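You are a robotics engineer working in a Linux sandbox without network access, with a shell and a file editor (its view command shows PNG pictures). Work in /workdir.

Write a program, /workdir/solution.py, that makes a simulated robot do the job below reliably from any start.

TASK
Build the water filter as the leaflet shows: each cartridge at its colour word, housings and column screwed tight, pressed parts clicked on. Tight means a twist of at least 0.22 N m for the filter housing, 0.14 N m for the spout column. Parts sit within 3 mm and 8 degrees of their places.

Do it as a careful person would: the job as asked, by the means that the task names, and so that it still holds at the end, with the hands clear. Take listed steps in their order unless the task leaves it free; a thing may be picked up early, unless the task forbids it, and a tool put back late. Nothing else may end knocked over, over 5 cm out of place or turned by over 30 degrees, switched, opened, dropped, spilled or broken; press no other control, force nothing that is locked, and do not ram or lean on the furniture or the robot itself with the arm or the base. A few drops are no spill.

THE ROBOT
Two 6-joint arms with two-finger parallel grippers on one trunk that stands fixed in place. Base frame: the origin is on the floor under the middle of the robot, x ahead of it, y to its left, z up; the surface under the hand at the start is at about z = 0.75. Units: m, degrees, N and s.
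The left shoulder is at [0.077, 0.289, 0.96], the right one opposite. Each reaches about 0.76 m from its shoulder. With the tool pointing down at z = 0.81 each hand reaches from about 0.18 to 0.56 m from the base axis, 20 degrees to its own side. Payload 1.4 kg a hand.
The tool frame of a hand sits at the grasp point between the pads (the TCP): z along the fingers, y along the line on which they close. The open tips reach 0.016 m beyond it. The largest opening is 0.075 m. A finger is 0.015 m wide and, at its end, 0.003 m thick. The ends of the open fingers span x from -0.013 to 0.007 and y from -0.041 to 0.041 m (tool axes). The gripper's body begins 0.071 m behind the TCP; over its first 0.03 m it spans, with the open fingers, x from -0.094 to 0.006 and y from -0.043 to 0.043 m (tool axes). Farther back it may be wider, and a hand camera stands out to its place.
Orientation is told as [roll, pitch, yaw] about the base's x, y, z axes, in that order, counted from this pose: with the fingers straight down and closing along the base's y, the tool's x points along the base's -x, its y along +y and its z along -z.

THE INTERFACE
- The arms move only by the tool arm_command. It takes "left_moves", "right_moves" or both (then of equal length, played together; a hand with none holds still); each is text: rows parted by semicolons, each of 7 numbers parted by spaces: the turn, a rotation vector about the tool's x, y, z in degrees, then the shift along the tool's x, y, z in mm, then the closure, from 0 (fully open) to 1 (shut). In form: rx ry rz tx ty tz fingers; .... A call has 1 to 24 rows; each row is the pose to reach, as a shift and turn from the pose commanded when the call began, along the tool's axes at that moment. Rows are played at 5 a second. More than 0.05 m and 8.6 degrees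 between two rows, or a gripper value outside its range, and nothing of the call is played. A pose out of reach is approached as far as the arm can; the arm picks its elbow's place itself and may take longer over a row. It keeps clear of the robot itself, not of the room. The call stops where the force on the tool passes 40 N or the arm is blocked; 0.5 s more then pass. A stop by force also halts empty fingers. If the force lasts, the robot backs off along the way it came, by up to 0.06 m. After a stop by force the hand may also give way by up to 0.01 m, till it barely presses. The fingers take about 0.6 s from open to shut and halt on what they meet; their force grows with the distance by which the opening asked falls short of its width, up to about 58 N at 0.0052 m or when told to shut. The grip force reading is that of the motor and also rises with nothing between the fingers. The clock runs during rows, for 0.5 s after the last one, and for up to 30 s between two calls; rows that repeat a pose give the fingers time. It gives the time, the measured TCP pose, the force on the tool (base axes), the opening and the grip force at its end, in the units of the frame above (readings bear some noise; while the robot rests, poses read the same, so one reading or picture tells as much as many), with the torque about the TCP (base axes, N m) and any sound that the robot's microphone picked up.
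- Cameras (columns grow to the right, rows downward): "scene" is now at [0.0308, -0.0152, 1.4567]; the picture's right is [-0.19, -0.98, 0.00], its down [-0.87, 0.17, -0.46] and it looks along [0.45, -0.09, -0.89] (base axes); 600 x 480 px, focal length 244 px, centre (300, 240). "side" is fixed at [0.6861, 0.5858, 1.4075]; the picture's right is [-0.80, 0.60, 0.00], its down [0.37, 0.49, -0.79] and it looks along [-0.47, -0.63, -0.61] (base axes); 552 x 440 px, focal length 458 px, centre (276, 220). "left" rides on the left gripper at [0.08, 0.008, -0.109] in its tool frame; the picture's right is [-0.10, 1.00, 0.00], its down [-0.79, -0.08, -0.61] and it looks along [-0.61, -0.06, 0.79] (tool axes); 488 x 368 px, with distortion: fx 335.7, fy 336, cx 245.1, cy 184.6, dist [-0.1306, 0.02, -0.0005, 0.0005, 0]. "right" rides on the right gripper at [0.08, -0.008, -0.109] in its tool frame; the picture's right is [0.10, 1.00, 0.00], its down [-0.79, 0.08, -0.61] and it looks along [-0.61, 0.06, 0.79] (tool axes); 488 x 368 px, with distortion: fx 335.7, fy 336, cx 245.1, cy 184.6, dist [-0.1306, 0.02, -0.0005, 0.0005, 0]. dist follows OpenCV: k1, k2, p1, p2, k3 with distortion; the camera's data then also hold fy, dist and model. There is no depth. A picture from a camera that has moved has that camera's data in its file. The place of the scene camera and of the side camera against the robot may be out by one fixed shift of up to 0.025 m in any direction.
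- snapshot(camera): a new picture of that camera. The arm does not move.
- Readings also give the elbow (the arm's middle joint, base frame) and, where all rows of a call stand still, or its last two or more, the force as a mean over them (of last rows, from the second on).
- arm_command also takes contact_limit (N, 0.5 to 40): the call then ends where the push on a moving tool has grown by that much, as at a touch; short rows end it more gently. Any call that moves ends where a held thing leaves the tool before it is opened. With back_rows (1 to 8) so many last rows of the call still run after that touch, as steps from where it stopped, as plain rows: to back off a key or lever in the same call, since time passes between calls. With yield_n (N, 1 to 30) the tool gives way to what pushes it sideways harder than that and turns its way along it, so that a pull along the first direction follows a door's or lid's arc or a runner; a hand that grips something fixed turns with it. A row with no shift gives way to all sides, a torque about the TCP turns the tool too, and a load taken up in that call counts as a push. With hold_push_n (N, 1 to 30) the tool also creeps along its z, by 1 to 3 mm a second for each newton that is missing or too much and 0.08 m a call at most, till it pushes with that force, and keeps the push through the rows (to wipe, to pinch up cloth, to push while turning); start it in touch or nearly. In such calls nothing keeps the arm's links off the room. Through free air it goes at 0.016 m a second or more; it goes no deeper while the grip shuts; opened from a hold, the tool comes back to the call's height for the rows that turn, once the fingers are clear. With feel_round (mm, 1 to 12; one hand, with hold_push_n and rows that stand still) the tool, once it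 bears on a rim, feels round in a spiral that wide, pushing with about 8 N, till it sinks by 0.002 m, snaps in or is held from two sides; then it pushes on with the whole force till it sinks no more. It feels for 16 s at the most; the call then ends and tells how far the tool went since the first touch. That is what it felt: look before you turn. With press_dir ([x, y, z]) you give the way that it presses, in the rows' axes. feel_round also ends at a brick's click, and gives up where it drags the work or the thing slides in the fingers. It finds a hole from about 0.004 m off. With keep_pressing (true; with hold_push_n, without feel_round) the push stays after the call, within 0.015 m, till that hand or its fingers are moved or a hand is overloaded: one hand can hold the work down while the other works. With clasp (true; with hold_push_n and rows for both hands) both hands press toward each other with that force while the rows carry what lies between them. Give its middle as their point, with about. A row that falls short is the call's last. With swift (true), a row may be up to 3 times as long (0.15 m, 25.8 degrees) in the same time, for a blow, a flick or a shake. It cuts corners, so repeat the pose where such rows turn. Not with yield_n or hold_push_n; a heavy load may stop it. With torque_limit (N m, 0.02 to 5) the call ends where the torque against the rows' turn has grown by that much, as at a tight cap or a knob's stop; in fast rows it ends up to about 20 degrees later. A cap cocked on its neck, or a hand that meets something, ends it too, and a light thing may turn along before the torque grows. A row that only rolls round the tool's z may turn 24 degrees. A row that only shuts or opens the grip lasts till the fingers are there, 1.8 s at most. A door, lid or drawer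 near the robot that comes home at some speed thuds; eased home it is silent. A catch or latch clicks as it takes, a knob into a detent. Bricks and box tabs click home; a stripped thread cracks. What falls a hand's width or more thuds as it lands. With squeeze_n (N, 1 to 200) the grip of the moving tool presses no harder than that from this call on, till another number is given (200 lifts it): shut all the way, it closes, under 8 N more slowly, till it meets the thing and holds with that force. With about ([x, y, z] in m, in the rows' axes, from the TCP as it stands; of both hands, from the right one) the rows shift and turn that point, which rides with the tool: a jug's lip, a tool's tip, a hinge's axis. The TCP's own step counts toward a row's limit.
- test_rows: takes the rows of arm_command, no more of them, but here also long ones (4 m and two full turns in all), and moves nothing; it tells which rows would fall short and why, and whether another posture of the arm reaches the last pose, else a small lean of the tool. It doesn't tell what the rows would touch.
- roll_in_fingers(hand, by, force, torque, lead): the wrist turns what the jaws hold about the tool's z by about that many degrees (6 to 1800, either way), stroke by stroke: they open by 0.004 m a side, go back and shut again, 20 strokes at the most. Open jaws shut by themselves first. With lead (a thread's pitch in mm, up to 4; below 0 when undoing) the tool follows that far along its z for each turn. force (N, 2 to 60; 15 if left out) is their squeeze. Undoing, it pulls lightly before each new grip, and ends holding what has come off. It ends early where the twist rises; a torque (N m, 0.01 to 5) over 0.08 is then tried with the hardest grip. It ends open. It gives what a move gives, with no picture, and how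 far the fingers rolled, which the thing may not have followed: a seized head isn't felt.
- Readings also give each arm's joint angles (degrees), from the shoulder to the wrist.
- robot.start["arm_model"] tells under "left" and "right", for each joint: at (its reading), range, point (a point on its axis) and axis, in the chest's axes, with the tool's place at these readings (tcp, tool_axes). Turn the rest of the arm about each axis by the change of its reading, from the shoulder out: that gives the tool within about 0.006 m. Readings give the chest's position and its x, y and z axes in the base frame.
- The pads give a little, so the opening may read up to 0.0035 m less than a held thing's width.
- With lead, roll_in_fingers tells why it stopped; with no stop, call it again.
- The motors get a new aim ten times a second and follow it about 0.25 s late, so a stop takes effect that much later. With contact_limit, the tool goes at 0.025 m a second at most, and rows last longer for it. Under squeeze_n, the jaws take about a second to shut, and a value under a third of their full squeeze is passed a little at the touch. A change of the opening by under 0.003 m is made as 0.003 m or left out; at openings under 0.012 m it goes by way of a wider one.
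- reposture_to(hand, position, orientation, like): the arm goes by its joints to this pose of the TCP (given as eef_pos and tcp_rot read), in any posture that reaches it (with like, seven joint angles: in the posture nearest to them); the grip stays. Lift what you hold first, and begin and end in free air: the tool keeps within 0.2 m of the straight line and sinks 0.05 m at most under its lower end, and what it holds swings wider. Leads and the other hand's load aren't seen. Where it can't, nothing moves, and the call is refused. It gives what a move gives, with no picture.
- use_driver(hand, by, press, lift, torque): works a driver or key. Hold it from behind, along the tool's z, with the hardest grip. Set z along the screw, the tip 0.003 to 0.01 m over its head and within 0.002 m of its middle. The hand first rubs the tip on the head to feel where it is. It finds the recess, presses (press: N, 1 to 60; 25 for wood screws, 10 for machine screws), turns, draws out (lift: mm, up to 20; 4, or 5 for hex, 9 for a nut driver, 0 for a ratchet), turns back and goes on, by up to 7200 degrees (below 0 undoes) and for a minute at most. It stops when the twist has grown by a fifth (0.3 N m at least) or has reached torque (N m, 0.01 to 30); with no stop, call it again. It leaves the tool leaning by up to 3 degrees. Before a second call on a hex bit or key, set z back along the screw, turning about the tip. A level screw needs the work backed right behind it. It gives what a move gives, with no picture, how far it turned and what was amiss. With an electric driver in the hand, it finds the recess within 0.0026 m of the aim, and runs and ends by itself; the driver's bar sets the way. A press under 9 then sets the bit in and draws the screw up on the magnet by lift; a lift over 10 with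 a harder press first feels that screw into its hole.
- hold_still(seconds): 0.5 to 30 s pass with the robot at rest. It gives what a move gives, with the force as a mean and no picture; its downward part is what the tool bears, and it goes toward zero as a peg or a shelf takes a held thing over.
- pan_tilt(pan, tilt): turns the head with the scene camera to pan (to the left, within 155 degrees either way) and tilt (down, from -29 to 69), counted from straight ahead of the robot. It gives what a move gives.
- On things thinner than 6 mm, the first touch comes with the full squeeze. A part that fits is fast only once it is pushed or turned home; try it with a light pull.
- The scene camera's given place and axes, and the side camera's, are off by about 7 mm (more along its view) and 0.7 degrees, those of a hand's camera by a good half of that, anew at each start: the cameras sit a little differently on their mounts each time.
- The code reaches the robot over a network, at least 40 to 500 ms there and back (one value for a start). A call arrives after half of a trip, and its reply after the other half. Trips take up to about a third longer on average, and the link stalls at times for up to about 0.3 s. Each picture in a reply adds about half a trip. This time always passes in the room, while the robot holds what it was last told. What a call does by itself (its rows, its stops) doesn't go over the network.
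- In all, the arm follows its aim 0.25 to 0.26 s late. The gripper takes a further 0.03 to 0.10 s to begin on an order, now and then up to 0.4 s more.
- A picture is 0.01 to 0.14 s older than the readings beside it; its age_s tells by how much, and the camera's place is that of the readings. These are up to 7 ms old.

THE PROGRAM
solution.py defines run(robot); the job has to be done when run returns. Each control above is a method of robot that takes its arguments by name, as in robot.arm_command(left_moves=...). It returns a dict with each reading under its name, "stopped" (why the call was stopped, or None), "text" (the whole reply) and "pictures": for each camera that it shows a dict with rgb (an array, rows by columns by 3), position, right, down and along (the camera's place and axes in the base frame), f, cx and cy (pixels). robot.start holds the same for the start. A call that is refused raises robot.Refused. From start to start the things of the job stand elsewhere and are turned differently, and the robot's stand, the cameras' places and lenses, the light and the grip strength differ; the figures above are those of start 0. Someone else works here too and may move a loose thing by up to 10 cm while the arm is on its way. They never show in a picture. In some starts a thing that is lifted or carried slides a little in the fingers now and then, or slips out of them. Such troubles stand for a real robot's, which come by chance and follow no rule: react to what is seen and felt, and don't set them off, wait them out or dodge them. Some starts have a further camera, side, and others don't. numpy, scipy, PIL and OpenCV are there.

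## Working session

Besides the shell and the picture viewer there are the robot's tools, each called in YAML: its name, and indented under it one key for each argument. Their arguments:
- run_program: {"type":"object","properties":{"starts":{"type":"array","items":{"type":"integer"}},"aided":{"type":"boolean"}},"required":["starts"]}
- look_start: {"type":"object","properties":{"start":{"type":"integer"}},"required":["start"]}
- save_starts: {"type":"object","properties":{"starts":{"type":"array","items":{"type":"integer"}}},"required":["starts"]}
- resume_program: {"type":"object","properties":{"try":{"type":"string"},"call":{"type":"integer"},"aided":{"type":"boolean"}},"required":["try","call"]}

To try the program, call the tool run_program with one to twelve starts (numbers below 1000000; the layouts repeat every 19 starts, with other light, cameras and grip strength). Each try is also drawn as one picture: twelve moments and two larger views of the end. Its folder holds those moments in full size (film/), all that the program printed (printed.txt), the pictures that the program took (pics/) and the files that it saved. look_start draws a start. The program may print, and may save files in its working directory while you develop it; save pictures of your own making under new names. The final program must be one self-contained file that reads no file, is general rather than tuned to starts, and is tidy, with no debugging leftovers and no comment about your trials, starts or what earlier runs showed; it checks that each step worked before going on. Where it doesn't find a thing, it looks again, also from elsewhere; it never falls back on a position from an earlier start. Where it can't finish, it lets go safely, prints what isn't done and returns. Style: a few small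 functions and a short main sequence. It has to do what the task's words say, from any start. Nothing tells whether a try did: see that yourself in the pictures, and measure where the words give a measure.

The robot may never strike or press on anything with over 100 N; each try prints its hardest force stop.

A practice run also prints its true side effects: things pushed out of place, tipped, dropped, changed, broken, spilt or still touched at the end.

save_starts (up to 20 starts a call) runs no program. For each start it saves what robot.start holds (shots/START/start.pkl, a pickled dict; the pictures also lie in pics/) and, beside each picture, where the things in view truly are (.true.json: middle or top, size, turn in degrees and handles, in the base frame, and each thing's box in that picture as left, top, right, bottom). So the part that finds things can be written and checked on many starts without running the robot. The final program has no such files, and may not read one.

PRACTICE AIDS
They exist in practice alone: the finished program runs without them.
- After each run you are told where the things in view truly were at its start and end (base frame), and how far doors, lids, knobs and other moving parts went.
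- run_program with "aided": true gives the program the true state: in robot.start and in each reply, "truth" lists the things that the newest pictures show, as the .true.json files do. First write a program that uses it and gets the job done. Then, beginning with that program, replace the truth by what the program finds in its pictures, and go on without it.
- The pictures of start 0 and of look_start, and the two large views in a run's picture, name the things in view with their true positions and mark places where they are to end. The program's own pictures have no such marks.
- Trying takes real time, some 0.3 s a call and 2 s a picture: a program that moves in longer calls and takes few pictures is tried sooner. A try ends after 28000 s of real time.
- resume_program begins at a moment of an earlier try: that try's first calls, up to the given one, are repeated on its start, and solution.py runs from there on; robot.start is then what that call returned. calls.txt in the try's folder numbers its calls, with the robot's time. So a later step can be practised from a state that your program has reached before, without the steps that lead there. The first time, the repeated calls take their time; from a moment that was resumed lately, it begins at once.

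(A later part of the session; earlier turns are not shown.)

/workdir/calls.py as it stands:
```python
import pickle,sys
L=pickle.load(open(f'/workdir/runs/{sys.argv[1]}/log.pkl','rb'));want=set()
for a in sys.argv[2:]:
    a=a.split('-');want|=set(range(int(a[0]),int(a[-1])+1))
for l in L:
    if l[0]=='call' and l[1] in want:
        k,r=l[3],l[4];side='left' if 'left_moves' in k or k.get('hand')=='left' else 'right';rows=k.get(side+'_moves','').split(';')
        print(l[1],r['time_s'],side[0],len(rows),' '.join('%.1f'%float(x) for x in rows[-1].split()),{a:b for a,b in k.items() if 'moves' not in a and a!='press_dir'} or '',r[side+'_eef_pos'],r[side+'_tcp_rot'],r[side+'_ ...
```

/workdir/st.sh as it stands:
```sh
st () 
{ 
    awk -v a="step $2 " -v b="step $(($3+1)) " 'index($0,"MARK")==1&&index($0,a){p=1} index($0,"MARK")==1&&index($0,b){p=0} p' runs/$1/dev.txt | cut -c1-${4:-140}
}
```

```bash
cd /workdir && python3 off.py 025_start102 81,225,229,379,383,467,490,547,582,404,442,557 4 1; python3 calls.py 025_start102 82-86; . ./st.sh; st 025_start102 2 2 | tail -12
```

```text
[81, 225, 229, 379, 383, 404, 442, 467, 490, 547, 557, 582]
82 184.3 r 7 17.7 16.4 -8.4 57.8 -71.5 41.7 0.7  [0.5737, -0.357, 0.7708] [-8.2, -16.9, -63.2] [3.5, 1.1, 9.1] 0.0212 1.8 
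83 187.0 r 10 6.6 4.8 -3.1 25.6 -26.7 27.8 0.7  [0.5712, -0.3573, 0.7685] [-7.9, -16.6, -63.7] [3.6, 0.8, 15.5] 0.0212 2.1 
84 190.2 r 7 0.0 0.0 0.0 0.0 0.0 0.0 1.0 {'squeeze_n': 8} [0.5737, -0.3551, 0.7671] [-6.7, -16.2, -63.9] [4.7, 0.6, 15.6] 0.0 27.4 
85 191.4 r 3 -9.7 -5.6 4.4 -27.8 29.0 -43.0 1.0  [0.576, -0.3542, 0.7699] [-6.6, -16.2, -63.9] [5.8, -0.6, 9.0] 0.0 26.1 
86 192.6 r 2 0.0 -0.0 0.0 -0.0 0.0 -0.0 0.7  [0.5667, -0.3576, 0.7712] [-8.9, -15.9, -63.3] [1.0, -0.5, 8.6] 0.0209 0.2 
    seal flat 0.26 hang 0.95 75
    pinch right p34 y75
   ROUTE margin -25.0 [array([ 0.6, -0.1,  0.9]), array([ 0.6, -0.2,  0.9]), array([ 0.6, -0.2,  0.8])]
    width 10.8 [-0.3  0.   0.5  2.3  1.4  0.8] (16, [0.777, 0.803])
    width 0.0 [  0.3   0.    0.2 -13.4  -1.8 -19.4] (16, [0.777, 0.803])
    base True [0.2 0.5 1.2]
    seal flat 0.58 hang 0.96 90
    pinch right p34 y75
    width 8.3 [-0.7 -0.1  0.7  0.5  3.  -0.6] (1, [0.78, 0.785])
    width 8.3 [-0.7  0.9  0.7 -0.3  3.  -5.6] (2, [0.781, 0.788])
    base True [-0.1  0.5 -0.1]
    seal flat 0.94 hang 0.53 315
```

View /workdir/v/a.png

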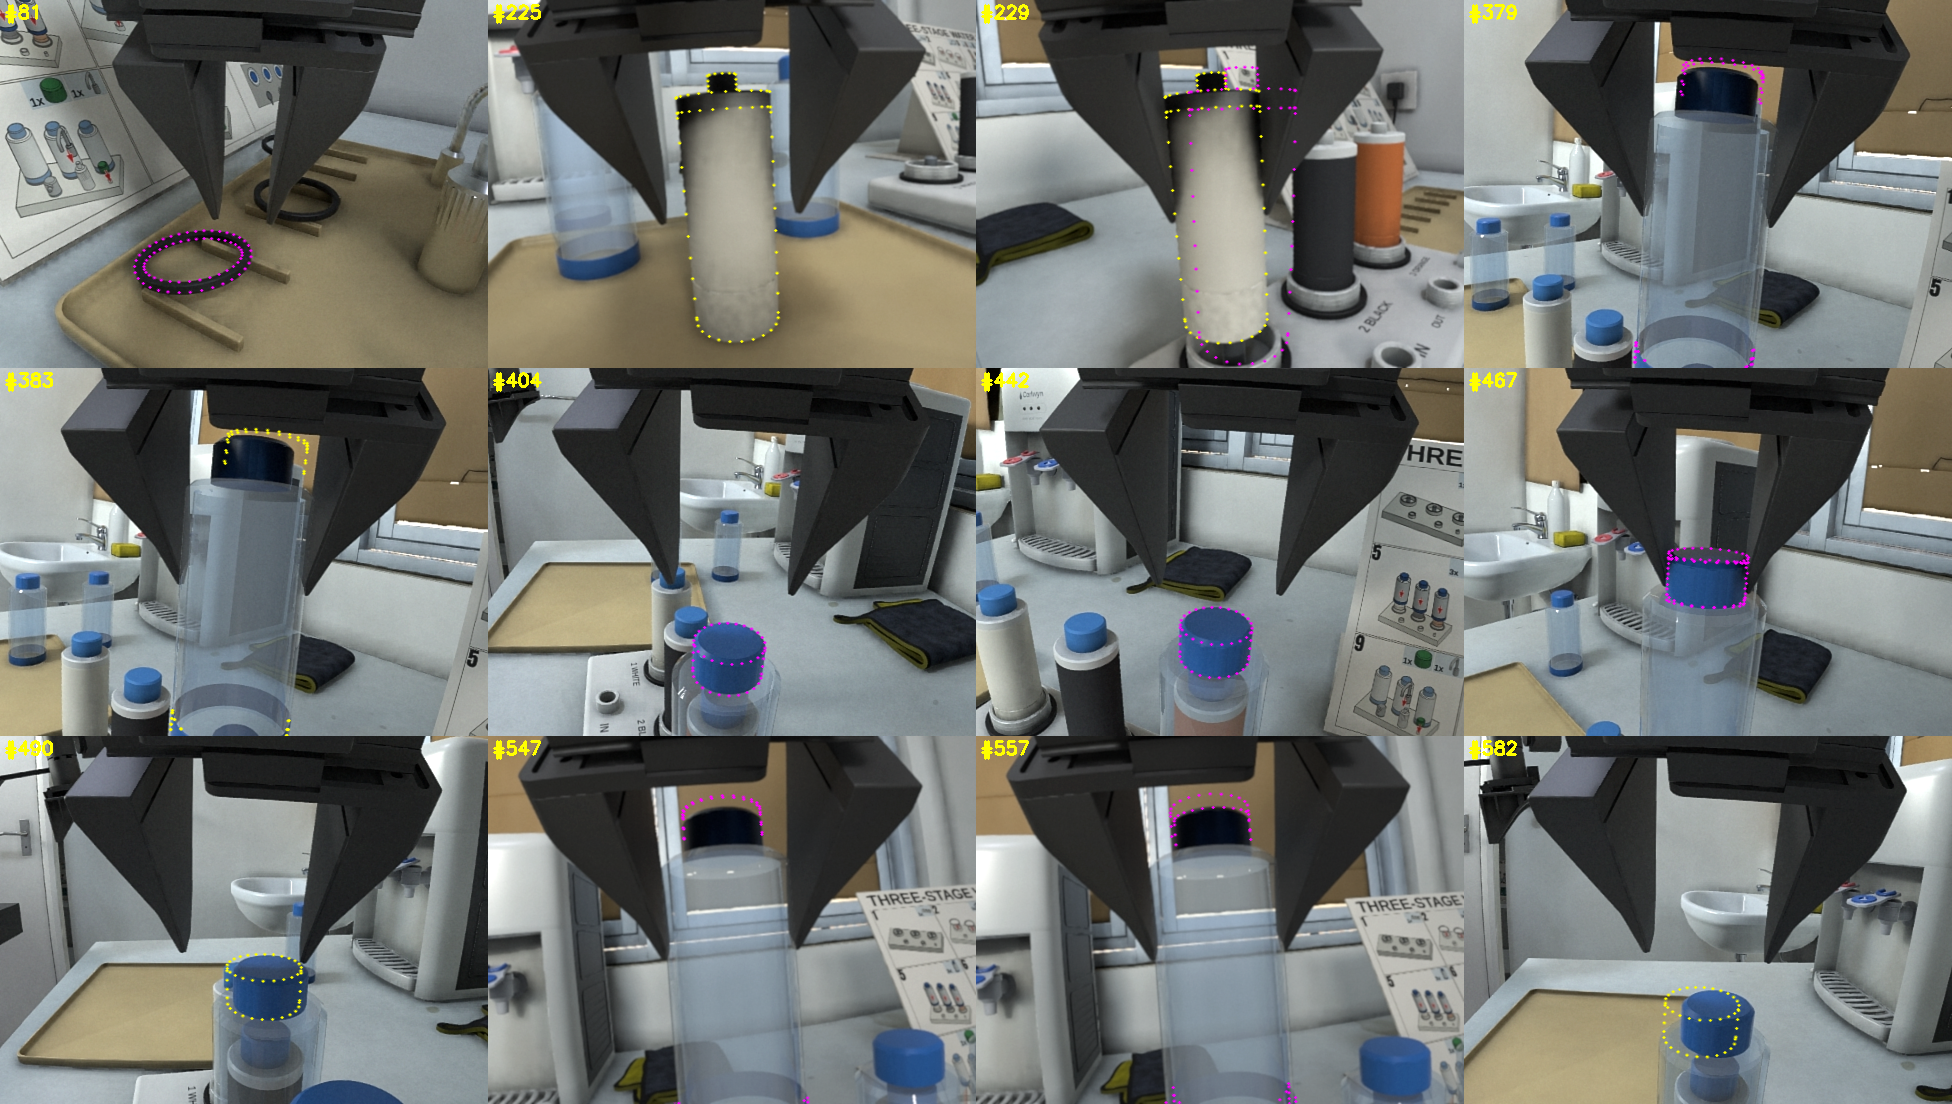

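```bash
cd /workdir && . ./st.sh; st 025_start100 8 8 | grep -v peck; st 025_start100 12 12 | grep -vE "static|stroke " | uniq -c | head -70;  st 025_start100 15 16 | grep -vE "static|stroke "
```

```text
MARK 221 t=448 step 8 cap cpu 54
  plan cap [222. 397. 754.] 0.6 left direct p10 y-29 p10 y-43 level 4
    #223 fit cap  q 0.01 seen 0.75 [-0.1 -0.  -0. ] [-3.  -1.3  0.3] z 754.0
   #224 457s   {'left hand out of reach, approached as far as the arm can': "row 14 (row 14: the arm would meet the robot's body; short by 0
    #225 fit cap  q 0.06 seen 1.00 [-0.  0.  0.] [16.9  3.7  0.3] z 754.0
   #226 458s   {'left hand out of reach, approached as far as the arm can': "row 1 (row 1: the arm would meet the robot's body; short by 0.0
    #227 fit cap  q 0.05 seen 1.00 [-0.  0.  0.] [-2.7 -1.4 -0.3] z 753.4
    #229 fit cap  q 0.16 seen 1.00 [-0. -0. -0.] [-2.5 -2.2  0.1] z 753.8
  NOT THERE
   #230 464s   {'left hand out of reach, approached as far as the arm can': "row 8 (row 8: the arm would meet the robot's body; short by 0.0
   #232 465s   {'left hand out of reach, approached as far as the arm can': "row 2 (row 2: the arm would meet the robot's body; short by 0.0
  MISSING cap 0.11 [221.  396.  753.7]
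  plan cap [216. 308. 754.] 7.1 left direct p0 y-27 p0 y47 level 4
    #241 fit cap  q 0.06 seen 1.00 [-0.  0.  0.] [-2.2 -1.8 -1.1] z 752.6
   ROUTE margin -4.4 [array([0.2, 0.3, 0.9]), array([0.2, 0.3, 0.9]), array([0.2, 0.3, 0.9])]
   #242 483s   {'left hand out of reach, approached as far as the arm can': "row 10 (row 10: the arm would meet the robot's body; short by 0
    #243 fit cap  q 0.40 seen 1.00 [-0.1 -0.   0. ] [-1.8 -1.1 -0.7] z 753.0
   ROUTE margin -1.0 [array([0.2, 0.3, 0.9]), array([0.2, 0.3, 0.8])]
    #247 fit cap  q 0.00 seen 0.61 [-0.  0. -0.] [ 1.2 -0.7 -0.1] z 753.6
   at grasp [ 0.   0.3  0.1  1.1 -0.6  0.3]
   width 21.8 of 23.6
   lag -2.2
   ROUTE margin -5.0 [array([0.2, 0.3, 1. ]), array([ 0.4, -0. ,  1. ]), array([ 0.4, -0. ,  0.9])]
    #252 fit cap held q 0.27 seen 0.45 [ 0.1 -0.2 -0. ] [ 0.3 -0.2 -0.7] z 897.7
    #252 fit cap held q 0.43 seen 0.45 [5.3 4.2 0.1] [-0.7 -0.3 -0.2] z 898.2
    base True [-0.3  0.9 -0.1]
    #252 fit black car  q 0.49 seen 0.67 [0.1 0.1 0. ] [-0.7  0.3 -0.1] z 779.9
    #254 fit cap held q 0.65 seen 0.45 [-0.1  0.2 -0. ] [-0.1 -0.   0. ] z 901.0
    #254 fit cap held q 0.68 seen 0.48 [-1.8  1.8  0.3] [ 0.  -0.2 -0.4] z 900.6
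    base True [ 0.  -0.9 -0.9]
    #254 fit black car  q 0.46 seen 0.77 [-0.  -0.1 -0. ] [-0.5  0.3 -0.2] z 779.8
    lowered [-0.  -0.2  0.1  0.1  0.6  0.6]
    pushed [ 0.2 -0.2 -0.  -0.6  0.2 -0.2]
    base True [0.1 0.7 0.6]
    #267 fit cap  q 0.62 seen 1.00 [ 0.2  0.1 -0.1] [-0.1 -0.4 -1. ] z 879.0
      1 MARK 453 t=916 step 12 housing cpu 82
      1   plan housing [438. 476. 754.] 5.3 left direct p34 y25 p34 y-7 level 118
      1     #456 fit housing  q 0.37 seen 0.60 [0. 0. 0.] [ 1.1 -1.3 -2.8] z 750.9
      1     #459 fit housing  q 0.26 seen 0.60 [-0. -0.  0.] [-4.3 -2.3 -0.3] z 753.4
      1    at grasp [-0.  -0.3 -0.2 -0.9  0.7 -1.2]
      1    width 32.8 of 33.6
      1    lag 1.5
      1     #465 fit housing held q 0.41 seen 0.41 [-0.9  2.4 -0. ] [-4.8 -1.6 -0.7] z 898.5
      1     #465 fit housing held q 0.46 seen 0.41 [-2.   3.4 -1.7] [-7.2 -3.6 -0.9] z 898.3
      1     base False [0. 0. 0.]
      1     #465 fit orange ca  q 0.00 seen 0.00 [0. 0. 0.] [0. 0. 0.] z 780.0
      3     base False [0. 0. 0.]
      1   find_base left False [ 0.3 -0.1] True
      1     base False [0. 0. 0.]
      1   find_base left False [ 0.4 -0. ] True
      1     base False [0. 0. 0.]
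      1   find_base left False [0.5 0. ] True
      1     base False [0. 0. 0.]
      1   find_base left False [0.5 0.2] True
      1     base False [0. 0. 0.]
      1   find_base left False [ 0.4 -0.1] True
      1     base False [0. 0. 0.]
      1   find_base left False [0.3 0.1] True
      1     base False [0. 0. 0.]
      1   find_base left False [0.6 0.4] True
      1     base False [0. 0. 0.]
      1   find_base left False [0.6 0.3] True
      1    #486 990s   {'left hand out of reach, approached as far as the arm can': "row 10 (row 10: the arm would meet the robot's body; short by 0
      1     base False [0. 0. 0.]
      1   find_base left False [0.3 0.1] True
      1     base False [0. 0. 0.]
      1   find_base left False [0.4 0. ] True
      1   MISHAP the base was not found
      1     #494 fit housing held q 0.55 seen 0.41 [1.1 0.2 0. ] [ 1.6  2.5 -0.8] z 898.8
      1     #494 fit housing held q 0.56 seen 0.41 [ 1.  -0.1 -7.2] [ 2.8  1.8 -1.1] z 898.5
      1     base False [0. 0. 0.]
      1     #494 fit orange ca  q 0.00 seen 0.00 [0. 0. 0.] [0. 0. 0.] z 780.0
      3     base False [0. 0. 0.]
      1   find_base left False [ 0.4 -0. ] True
      1     base False [0. 0. 0.]
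      1   find_base left False [ 0.2 -0.1] True
      1     base False [0. 0. 0.]
      1   find_base left False [0.5 0. ] True
      1     base False [0. 0. 0.]
      1   find_base left False [0.5 0.2] True
      1     base False [0. 0. 0.]
      1   find_base left False [ 0.3 -0.1] True
      1     base False [0. 0. 0.]
      1   find_base left False [0.3 0.1] True
      1     base False [0. 0. 0.]
      1   find_base left False [0.7 0.2] True
      1     base False [0. 0. 0.]
      1   find_base left False [0.8 0.3] True
      1    #516 1063s   {'left hand out of reach, approached as far as the arm can': "row 12 (row 12: the arm would meet the robot's body; short by 
      1     base False [0. 0. 0.]
      1   find_base left False [0.5 0.3] True
      1     base False [0. 0. 0.]
      1   find_base left False [0.3 0.4] True
      1   MISHAP the base was not found
      1     #524 fit housing held q 0.45 seen 0.40 [ 0.8 -0.9 -0. ] [2.3 1.7 0. ] z 767.1
      1     #524 fit housing held q 0.47 seen 0.41 [ 1.8 -1.4  2.2] [ 5.7  2.3 -0.5] z 766.6
      1    put down [ 0.1 -2.4  0.2 13.9  2.   3.9]
      1   plan housing [317. 205. 752.] 4.9 right direct p34 y63 p34 y66 level 118
      1     #532 fit housing  q 0.48 seen 0.60 [ 0.  -0.1  0. ] [-5.4 -1.5 -0.3] z 753.4
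      1     #535 fit housing  q 0.20 seen 0.60 [-0.   0.1 -0. ] [-1.4 -2.3  1.2] z 754.9
      1    at grasp [ 0.1  0.3 -0.   2.7 -1.1  3.3]
      1    width 33.0 of 33.6
      1    lag 2.5
      1     #540 fit housing held q 0.28 seen 0.33 [-0.   2.4 -0. ] [-2.  -5.7 -0.5] z 903.4
      1     #540 fit housing held q 0.28 seen 0.33 [-0.1  3.  -0. ] [-2.4 -7.6 -0.2] z 903.7
MARK 655 t=1339 step 15 elbow cpu 143
  plan elbow [ 222. -254.  754.] 12.8 right RELAY p0 y-6 p0 y-45 level 14
    #658 fit elbow  q 0.60 seen 1.00 [ 0.1 -0.   4.6] [-3.  -0.2  0.1] z 753.8
    #661 fit elbow  q 0.52 seen 0.85 [ 0.  -0.  -2.7] [ 0.1  0.  -1.3] z 752.4
   at grasp [ 0.1  0.1 -2.6  1.   0.1 -1.9]
   width 27.9 of 29.0
   lag -1.7
   ROUTE margin -2.4 [array([ 0.2, -0.2,  0.9]), array([ 0.3, -0.2,  0.9]), array([ 0.3, -0.2,  0.8])]
    #665 fit elbow held q 0.61 seen 0.68 [-0.4 -0.5  1.2] [-0.   0.2  0.1] z 773.0
    #665 fit elbow held q 0.64 seen 0.70 [ 0.8 -1.2  3.4] [ 0.2 -0.  -0.8] z 772.1
   put down [ 0.2 -0.2  0.   1.8  2.2 -1.9]
  plan elbow [ 299. -192.  754.] 5.0 right direct p41 y-55 p41 y83 level 14
    #671 fit elbow  q 0.56 seen 1.00 [0.  0.  1.6] [-0.2 -2.  -1.5] z 752.2
    #674 fit elbow  q 0.38 seen 1.00 [ 0.1  0.1 -0.1] [ 0.9  0.2 -0.7] z 753.0
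   at grasp [-0.4  0.1 -0.3  0.5 -0.7  1.6]
   width 27.7 of 29.0
   lag -0.5
    #679 fit elbow held q 0.62 seen 0.76 [0.1 0.2 0.3] [-0.2 -0.6  0.1] z 808.6
    #679 fit elbow held q 0.61 seen 0.76 [0.2 0.3 0.5] [-0.2 -0.5  0.1] z 808.6
    base True [-0.1 -0.2 -0.6]
     peck tries 2 miss [-0.4  0.8] depth 7.0
    push 3 [0, 0] 0.7  [2.2, 1.8, 0.5] [0.03, 0.02, -0.02]
    push 8 [0, 0] -0.8  [0.2, -0.3, 10.5] [-0.01, 0.08, -0.02]
    push 12 [0, 0] -1.9  [-0.6, 0.7, 13.5] [0.02, 0.08, -0.03]
   #686 1398s   {'heard': 'snap'}
    push 16 [0, 0] -4.0 snap [2.7, 1.7, 17.4] [-0.22, 0.4, 0.02]
    eased [ 0.2 -0.1 -0.1 -0.5  0.9 -0.9]
    base True [-0.   0.5 -0. ]
    #691 fit elbow  q 0.59 seen 1.00 [-0.1 -0.5  0. ] [ 0.   1.2 -0.6] z 779.4
MARK 691 t=1403 step 16 column cpu 148
  plan column [ 270. -256.  754.] 3.6 right direct p41 y57 p41 y92 level 34
    #693 fit column  q 0.52 seen 0.77 [ 0. -0.  0.] [-2.8  0.9  0.6] z 754.3
    #696 fit column  q 0.37 seen 1.00 [ 0.2  0.2 -0. ] [ 1.   2.3 -0.8] z 752.9
   at grasp [-0.3 -0.   0.5  1.6 -0.   0.6]
   width 29.1 of 30.0
   lag 0.5
    #701 fit column held q 0.34 seen 0.82 [ 0.4 -1.1  0. ] [-0.4 -0.3  0.7] z 810.7
    #701 fit column held q 0.42 seen 0.81 [ 0.3 -1.7  0.4] [-0.3 -0.6  1. ] z 811.0
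    base True [ 0.1 -0.5  0.5]
     peck tries 2 miss [-0.5 -0.5] depth 0.9
     peck tries 5 miss [ 0.  -0.5] depth 1.1
     peck tries 1 miss [ 0.7 -0.1] depth 1.2
     peck tries 1 miss [0.4 0. ] depth 1.2
     peck tries 1 miss [0.4 0. ] depth 1.0
     peck tries 3 miss [ 0.1 -0.5] depth 1.6
     peck tries 4 miss [ 0.5 -0.6] depth 1.0
  MISHAP the column did not go in
    #738 fit column held q 0.43 seen 0.81 [-0.1 -0.5 -0. ] [ 0.  -0.4  0.3] z 810.2
    #738 fit column held q 0.46 seen 0.67 [-0.   6.   5.4] [-12.   -6.   -0.8] z 809.0
    base True [-0.   0.   0.5]
     peck tries 4 miss [-0.3 -0.7] depth 1.1
     peck tries 2 miss [-1.1  0.5] depth 1.3
     peck tries 1 miss [-0.6  0.1] depth 1.3
     peck tries 2 miss [ 1.1 -0. ] depth 1.3
     peck tries 1 miss [-0.6 -0.7] depth 3.1
     peck tries 1 miss [-0.6 -0.5] depth 1.9
     peck tries 2 miss [-0.1  0.5] depth 1.1
  MISHAP the column did not go in
    #770 fit column held q 0.33 seen 0.82 [ 0.   0.7 -0. ] [ 0.3  0.6 -0.6] z 773.7
    #770 fit column held q 0.32 seen 0.82 [0.  1.2 5.2] [ 0.4  0.7 -0.8] z 773.5
   put down [-0.3 -0.   0.1  0.4 -1.7 -2. ]
  plan column [405. 202. 754.] 5.8 right direct p55 y56 p55 y77 level 34
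    #778 fit column  q 0.56 seen 0.75 [0.1 0.  0. ] [-1.4 -1.  -1. ] z 752.7
    #781 fit column  q 0.23 seen 1.00 [ 0. -0.  0.] [-0.3  1.6 -1.9] z 751.8
   at grasp [-0.1 -0.6 -0.  -2.7  1.2 -0.2]
   width 28.9 of 30.0
   lag 7.3
    #785 fit column held q 0.25 seen 0.86 [-0.2  0.8 -0. ] [ 0.3  2.  -1.7] z 807.9
    #785 fit column held q 0.28 seen 0.86 [-0.4  1.9 -5.3] [ 0.4  2.2 -2. ] z 807.7
    base True [ 0.2 -1.2  0.3]
     peck tries 3 miss [ 0.2 -0.3] depth 2.1
     peck tries 1 miss [0.6 0.1] depth 4.7
    thread height 4.1 lift 2.0
  strokes right p27 y122 90 level 42
    base True [-0.3  0.2 -2.4]
    #802 fit column  q 0.53 seen 0.85 [-0.2 -0.1  0. ] [ 0.   0.  -1.5] z 784.5
    base False [-0. -0.  0.]
    #855 fit column  q 0.51 seen 0.88 [ 0.1  0.  -0. ] [1.3 0.4 0.3] z 780.3
```

```bash
cd /workdir && . ./st.sh; st 025_start100 17 18 110 | head -70; st 025_start106 6 7 150
```

```text
MARK 855 t=1688 step 17 knob cpu 153
  plan knob [ 210. -326.  754.] 4.8 right direct p-20 y5 p-20 y-62 level 5
    #857 fit knob  q 0.24 seen 1.00 [ 0.  -0.1  0. ] [-4.1  1.4  1.8] z 755.5
    #860 fit knob  q 0.22 seen 1.00 [0. 0. 0.] [0.2 0.4 2.5] z 756.2
   at grasp [-0.1  0.3 -0.2  1.1  0.   1.8]
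   width 24.8 of 26.0
   lag -0.6
   #863 1705s   {'the right forearm leant on something, up to 9 N': ''}
    #864 fit knob held q 0.18 seen 0.69 [ 0.1 -0.4 -0. ] [-1.8  0.7  1.4] z 806.9
    #864 fit knob held q 0.29 seen 0.78 [ 3.  -7.8  2.7] [ 2.2 -1.9  0.2] z 805.8
    base True [-0.3  1.7  1.5]
   #865 1706s   {'the right forearm leant on something, up to 6 N': ''}
    #866 fit knob held q 0.25 seen 0.72 [-0.  -0.1 -0. ] [-1.9  1.7  2.8] z 805.6
    #866 fit knob held q 0.36 seen 0.73 [ 2.  -0.8  1.2] [ 0.7  0.1 -0.7] z 802.1
    base True [-0.2 -0.2 -1.4]
   #867 1708s   {'the right forearm leant on something, up to 6 N': ''}
     peck tries 7 miss [-0.4 -0.6] depth -1.8
     peck tries 2 miss [-0.1  0.2] depth 5.2
    push 3 [0, 0] 1.4  [3.6, -0.2, 4.1] [-0.07, -0.06, -0.05]
    push 9 [0, 0] -1.1  [-0.4, -0.4, 10.5] [-0.06, -0.08, -0.02]
    push 14 [0, 0] -3.1  [3.0, 0.5, 17.4] [-0.08, -0.07, -0.02]
    push 20 [0, 0] -5.0  [-2.5, -1.0, 22.1] [-0.09, -0.12, 0.0]
    push 26 [0, 0] -7.4  [-0.8, -0.4, 27.1] [-0.02, -0.09, -0.01]
   #884 1738s  stopped in row 4 (right hand): the arm was blocked; the commanded pose is now the measured 
    push 30 [0, 0] 3.0  [1.4, 1.1, 0.0] [0.07, 0.01, 0.01]
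   #885 1740s  stopped in row 7 (right hand): the arm was blocked; the commanded pose is now the measured 
    push 30 [0, 4] 1.8  [-2.0, 0.8, 0.3] [0.11, 0.0, 0.01]
   #886 1742s   {'heard': 'snap'}
    push 30 [0, -4] -13.4 snap [1.2, 0.1, 31.0] [0.39, -0.14, 0.01]
    eased [ 1.3 -1.6  1.5 -0.1  2.3 -2.6]
    base True [ 0.1 -0.3  1. ]
    #891 fit knob  q 0.29 seen 1.00 [-0.  -0.6  0.5] [0.2 0.  1.2] z 781.2
MARK 891 t=1748 step 18 spout cpu 155
  plan spout [ 312. -397.  754.] 0.8 right direct p20 y-6 p20 y92 level 46
    #893 fit spout  q 0.57 seen 0.80 [0.  0.  4.7] [1.4 0.8 0.4] z 754.1
    #896 fit spout  q 0.56 seen 0.95 [0.1 0.1 0.3] [1.6 1.4 0.1] z 753.8
   at grasp [ 0.4  0.  -0.1  1.4 -1.7 -1.7]
   width 7.5 of 8.4
   lag -2.2
    #901 fit spout held q 0.55 seen 0.70 [-0.6  0.9 -0.4] [-0.4  1.  -1.1] z 863.6
    #901 fit spout held q 0.58 seen 0.70 [-0.4  3.  -0. ] [-0.3  0.3  0.4] z 865.1
    base True [ 0.1 -0.3  0.8]
    #901 fit column  q 0.44 seen 0.53 [-0.2  0.1  0. ] [ 0.2 -1.8 -0.4] z 779.6
     peck tries 3 miss [0.9 0.5] depth 4.6
    push 3 [0, 0] 8.2  [2.1, 0.3, 7.0] [0.05, 0.07, 0.01]
    push 7 [0, 0] 7.5  [-0.2, -0.1, 10.5] [0.04, 0.07, 0.0]
    push 10 [0, 0] 7.0  [0.5, -1.5, 13.3] [0.08, 0.07, 0.02]
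    push 14 [0, 0] 6.2  [-0.7, -0.9, 17.1] [0.13, 0.09, 0.03]
    push 18 [0, 0] 5.7  [-1.2, -1.4, 19.9] [0.16, 0.09, 0.04]
    push 22 [0, 0] 3.5  [0.0, -0.7, 24.7] [0.18, 0.13, -0.01]
    push 22 [0, 4] 2.7  [0.3, -0.1, 24.9] [0.23, 0.14, -0.05]
    push 22 [0, -4] 3.7  [-1.9, -2.1, 24.3] [0.12, 0.16, 0.03]
    push 22 [4, 0] 3.1  [-0.9, -0.1, 26.2] [0.19, 0.06, -0.01]
    push 22 [-4, 0] 4.8  [-3.2, -1.5, 23.4] [0.12, 0.03, -0.04]
    push 22 [0, 0] 3.2  [0.5, -0.1, 24.7] [0.2, 0.11, 0.02]
    eased [-0.1  0.1 -0.3 -0.2  0.2  8.7]
  MISHAP the spout did not click
    #923 fit spout held q 0.58 seen 0.70 [0.1 0.8 0. ] [ 0.   1.2 -0.7] z 864.3
    #923 fit spout held q 0.60 seen 0.70 [0.1 2.9 0.3] [ 0.1 -0.2  1.5] z 866.5
    base True [ 0.1  0.2 -0.1]
    #923 fit column  q 0.46 seen 0.49 [-0.   0.2 -0. ] [ 0.1 -1.8 -0.4] z 779.6
     peck tries 3 miss [1.  0.3] depth 5.3
    push 3 [0, 0] 7.5  [2.1, 0.9, 7.4] [0.01, 0.04, 0.0]
    push 7 [0, 0] 7.2  [0.8, -0.7, 11.3] [0.07, 0.03, -0.04]
    push 10 [0, 0] 6.3  [0.6, -0.4, 13.4] [0.11, 0.09, 0.01]
    push 14 [0, 0] 5.6  [0.2, 0.1, 17.3] [0.08, 0.08, -0.02]
    push 18 [0, 0] 4.9  [1.5, -1.0, 20.4] [0.15, 0.12, 0.03]
    push 22 [0, 0] 2.7  [0.2, -0.2, 24.4] [0.18, 0.12, -0.01]
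    push 22 [0, 4] 2.3  [0.6, -0.3, 24.4] [0.19, 0.12, 0.0]
    push 22 [0, -4] 4.0  [-1.6, -2.5, 24.4] [0.17, 0.1, 0.02]
MARK 192 t=404 step 6 white cartridge cpu 53
  plan white cartridge [252. 250. 754.] 0.0 left direct p20 y-14 p20 y-42 level 50
    #194 fit white car  q 0.65 seen 0.88 [ 0.  0. -0.] [ 0.1  0.  -0.1] z 753.6
   #195 410s   {'left hand out of reach, approached as far as the arm can': "row 1 (row 1: the arm would meet the robot's body; short by 0.005 m and 0
   #196 411s   {'left hand out of reach, approached as far as the arm can': "row 1 (row 1: the arm would meet the robot's body; short by 0.006 m and 1
    #197 fit white car  q 0.61 seen 0.93 [ 0.1 -0.   0. ] [ 0.8 -0.  -0.4] z 753.3
   #198 412s   {'left hand out of reach, approached as far as the arm can': "row 1 (row 1: the arm would meet the robot's body; short by 0.008 m and 1
   at grasp [ -0.1   0.9  -0.7 -18.3  -1.  -69.1]
   width 0.0 of 38.0
  MISHAP the fingers missed the white cartridge
  plan white cartridge [253. 250. 753.] 0.2 left direct p20 y16 p20 y-42 level 50
    #208 fit white car  q 0.63 seen 0.91 [ 0.2 -0.   0. ] [-0.7 -0.5 -0. ] z 753.7
    #211 fit white car  q 0.55 seen 0.92 [ 0.2 -0.1 -0. ] [ 0.7  0.2 -0.3] z 753.4
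   at grasp [-0.1 -0.1  0.1  0.9 -0.6  0.1]
   width 36.6 of 38.0
   lag -0.7
    #215 fit white car held q 0.64 seen 0.54 [ 0.4 -0.9 -0. ] [ 0.5 -0.1  0.7] z 808.7
    #215 fit white car held q 0.65 seen 0.53 [ 0.5  0.7 -0.1] [0.3 0.1 0.6] z 808.7
    base True [ 0.1 -0.4 -0.7]
     peck tries 3 miss [ 0.4 -0.3] depth 9.7
    lowered [-0.  -0.1 -0.   1.2  0.5  0.3]
    pushed [-0.   0.  -0.1  0.5 -0.6 -1.1]
    base True [ 0.1 -0.5  1.1]
    #225 fit white car  q 0.64 seen 1.00 [0.1 0.1 0. ] [-0.  -0.7 -1.1] z 778.9
MARK 225 t=457 step 7 cap cpu 54
  MISHAP no hand can get at the cap
  found cap 0.24 [152. 162. 754.] 0
  MISHAP no hand can get at the cap
  found cap 0.15 [156. 160. 754.] 0
  plan cap [156. 160. 754.] 14.6 left RELAY p-10 y5 p-10 y-66 level 4
   #251 503s   {'left hand out of reach, approached as far as the arm can': "row 9 (row 9: the arm would meet the robot's body; short by 0.018 m and 1
    #252 fit cap  q 0.00 seen 0.00 [0. 0. 0.] [0. 0. 0.] z 753.7
    #254 fit cap  q 0.61 seen 1.00 [-0.  0. -0.] [-1.3  4.   0.3] z 754.0
   #255 514s   {'left hand out of reach, approached as far as the arm can': "row 21 (row 21: the arm would meet the robot's body; short by 0.022 m and
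   #256 515s   {'left hand out of reach, approached as far as the arm can': "row 1 (row 1: the arm would meet the robot's body; short by 0.006 m and 0
   #257 516s   {'left hand out of reach, approached as far as the arm can': "row 1 (row 1: the arm would meet the robot's body; short by 0.007 m and 1
   #258 516s   {'left hand out of reach, approached as far as the arm can': "row 1 (row 1: the arm would meet the robot's body; short by 0.026 m and 0
    #259 fit cap  q 0.00 seen 0.00 [0. 0. 0.] [0. 0. 0.] z 753.7
   at grasp [  -0.7    0.6   -0.    20.     1.8 -102.8]
   width 0.0 of 23.6
  MISHAP the fingers missed the cap
  plan cap [155. 164. 754.] 18.9 left RELAY p-10 y5 p-10 y-66 level 4
   #268 528s   {'left hand out of reach, approached as far as the arm can': "row 2 (row 2: the arm would meet the robot's body; short by 0.018 m and 1
    #269 fit cap  q 0.00 seen 0.00 [0. 0. 0.] [0. 0. 0.] z 753.7
    #271 fit cap  q 0.57 seen 1.00 [-0.  0.  0.] [-0.  -0.2  0.1] z 753.8
   #272 539s   {'left hand out of reach, approached as far as the arm can': "row 21 (row 21: the arm would meet the robot's body; short by 0.02 m and 
   #273 540s   {'left hand out of reach, approached as far as the arm can': "row 1 (row 1: the arm would meet the robot's body; short by 0.008 m and 0
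   #274 540s   {'left hand out of reach, approached as far as the arm can': "row 1 (row 1: the arm would meet the robot's body; short by 0.006 m and 1
   #275 541s   {'left hand out of reach, approached as far as the arm can': "row 1 (row 1: the arm would meet the robot's body; short by 0.026 m and 0
    #276 fit cap  q 0.00 seen 0.00 [0. 0. 0.] [0. 0. 0.] z 753.7
   at grasp [  -0.6    0.6    0.2   19.7    2.2 -103.1]
   width 0.0 of 23.6
  MISHAP the fingers missed the cap
  plan cap [155. 164. 754.] 23.2 left RELAY p-10 y5 p-10 y-66 level 4
   #285 553s   {'left hand out of reach, approached as far as the arm can': "row 2 (row 2: the arm would meet the robot's body; short by 0.02 m and 1.
    #286 fit cap  q 0.00 seen 0.00 [ 0.  0. -0.] [0. 0. 0.] z 753.7
    #288 fit cap  q 0.53 seen 1.00 [0. 0. 0.] [ 0.1 -0.3 -1.2] z 752.5
   #289 564s   {'left hand out of reach, approached as far as the arm can': "row 21 (row 21: the arm would meet the robot's body; short by 0.02 m and 
   #290 565s   {'left hand out of reach, approached as far as the arm can': "row 1 (row 1: the arm would meet the robot's body; short by 0.008 m and 0
   #291 566s   {'left hand out of reach, approached as far as the arm can': "row 1 (row 1: the arm would meet the robot's body; short by 0.008 m and 1
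   #292 566s   {'left hand out of reach, approached as far as the arm can': "row 1 (row 1: the arm would meet the robot's body; short by 0.029 m and 0
    #293 fit cap  q 0.00 seen 0.00 [0. 0. 0.] [0. 0. 0.] z 753.7
   at grasp [  -0.6    0.6    0.2   19.4    0.2 -103.4]
   width 0.0 of 23.6
  MISHAP the fingers missed the cap
  plan cap [155. 164. 753.] 27.6 left RELAY p-10 y5 p-10 y-66 level 4
   #302 579s   {'left hand out of reach, approached as far as the arm can': "row 2 (row 2: the arm would meet the robot's body; short by 0.016 m and 1
    #303 fit cap  q 0.00 seen 0.00 [0. 0. 0.] [0. 0. 0.] z 753.7
    #305 fit cap  q 0.55 seen 1.00 [-0.1  0.   0. ] [-0.2  0.1 -0.7] z 753.0
   #306 589s   {'left hand out of reach, approached as far as the arm can': "row 21 (row 21: the arm would meet the robot's body; short by 0.02 m and 
   #307 590s   {'left hand out of reach, approached as far as the arm can': "row 1 (row 1: the arm would meet the robot's body; short by 0.008 m and 0
   #308 591s   {'left hand out of reach, approached as far as the arm can': "row 1 (row 1: the arm would meet the robot's body; short by 0.007 m and 1
   #309 592s   {'left hand out of reach, approached as far as the arm can': "row 1 (row 1: the arm would meet the robot's body; short by 0.028 m and 0
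    #310 fit cap  q 0.00 seen 0.00 [0. 0. 0.] [0. 0. 0.] z 753.7
   at grasp [  -0.5    0.5    0.2   18.9    1.7 -103.2]
   width 0.7 of 23.6
  MISHAP the fingers missed the cap
END 320 t=607 cpu 60
```

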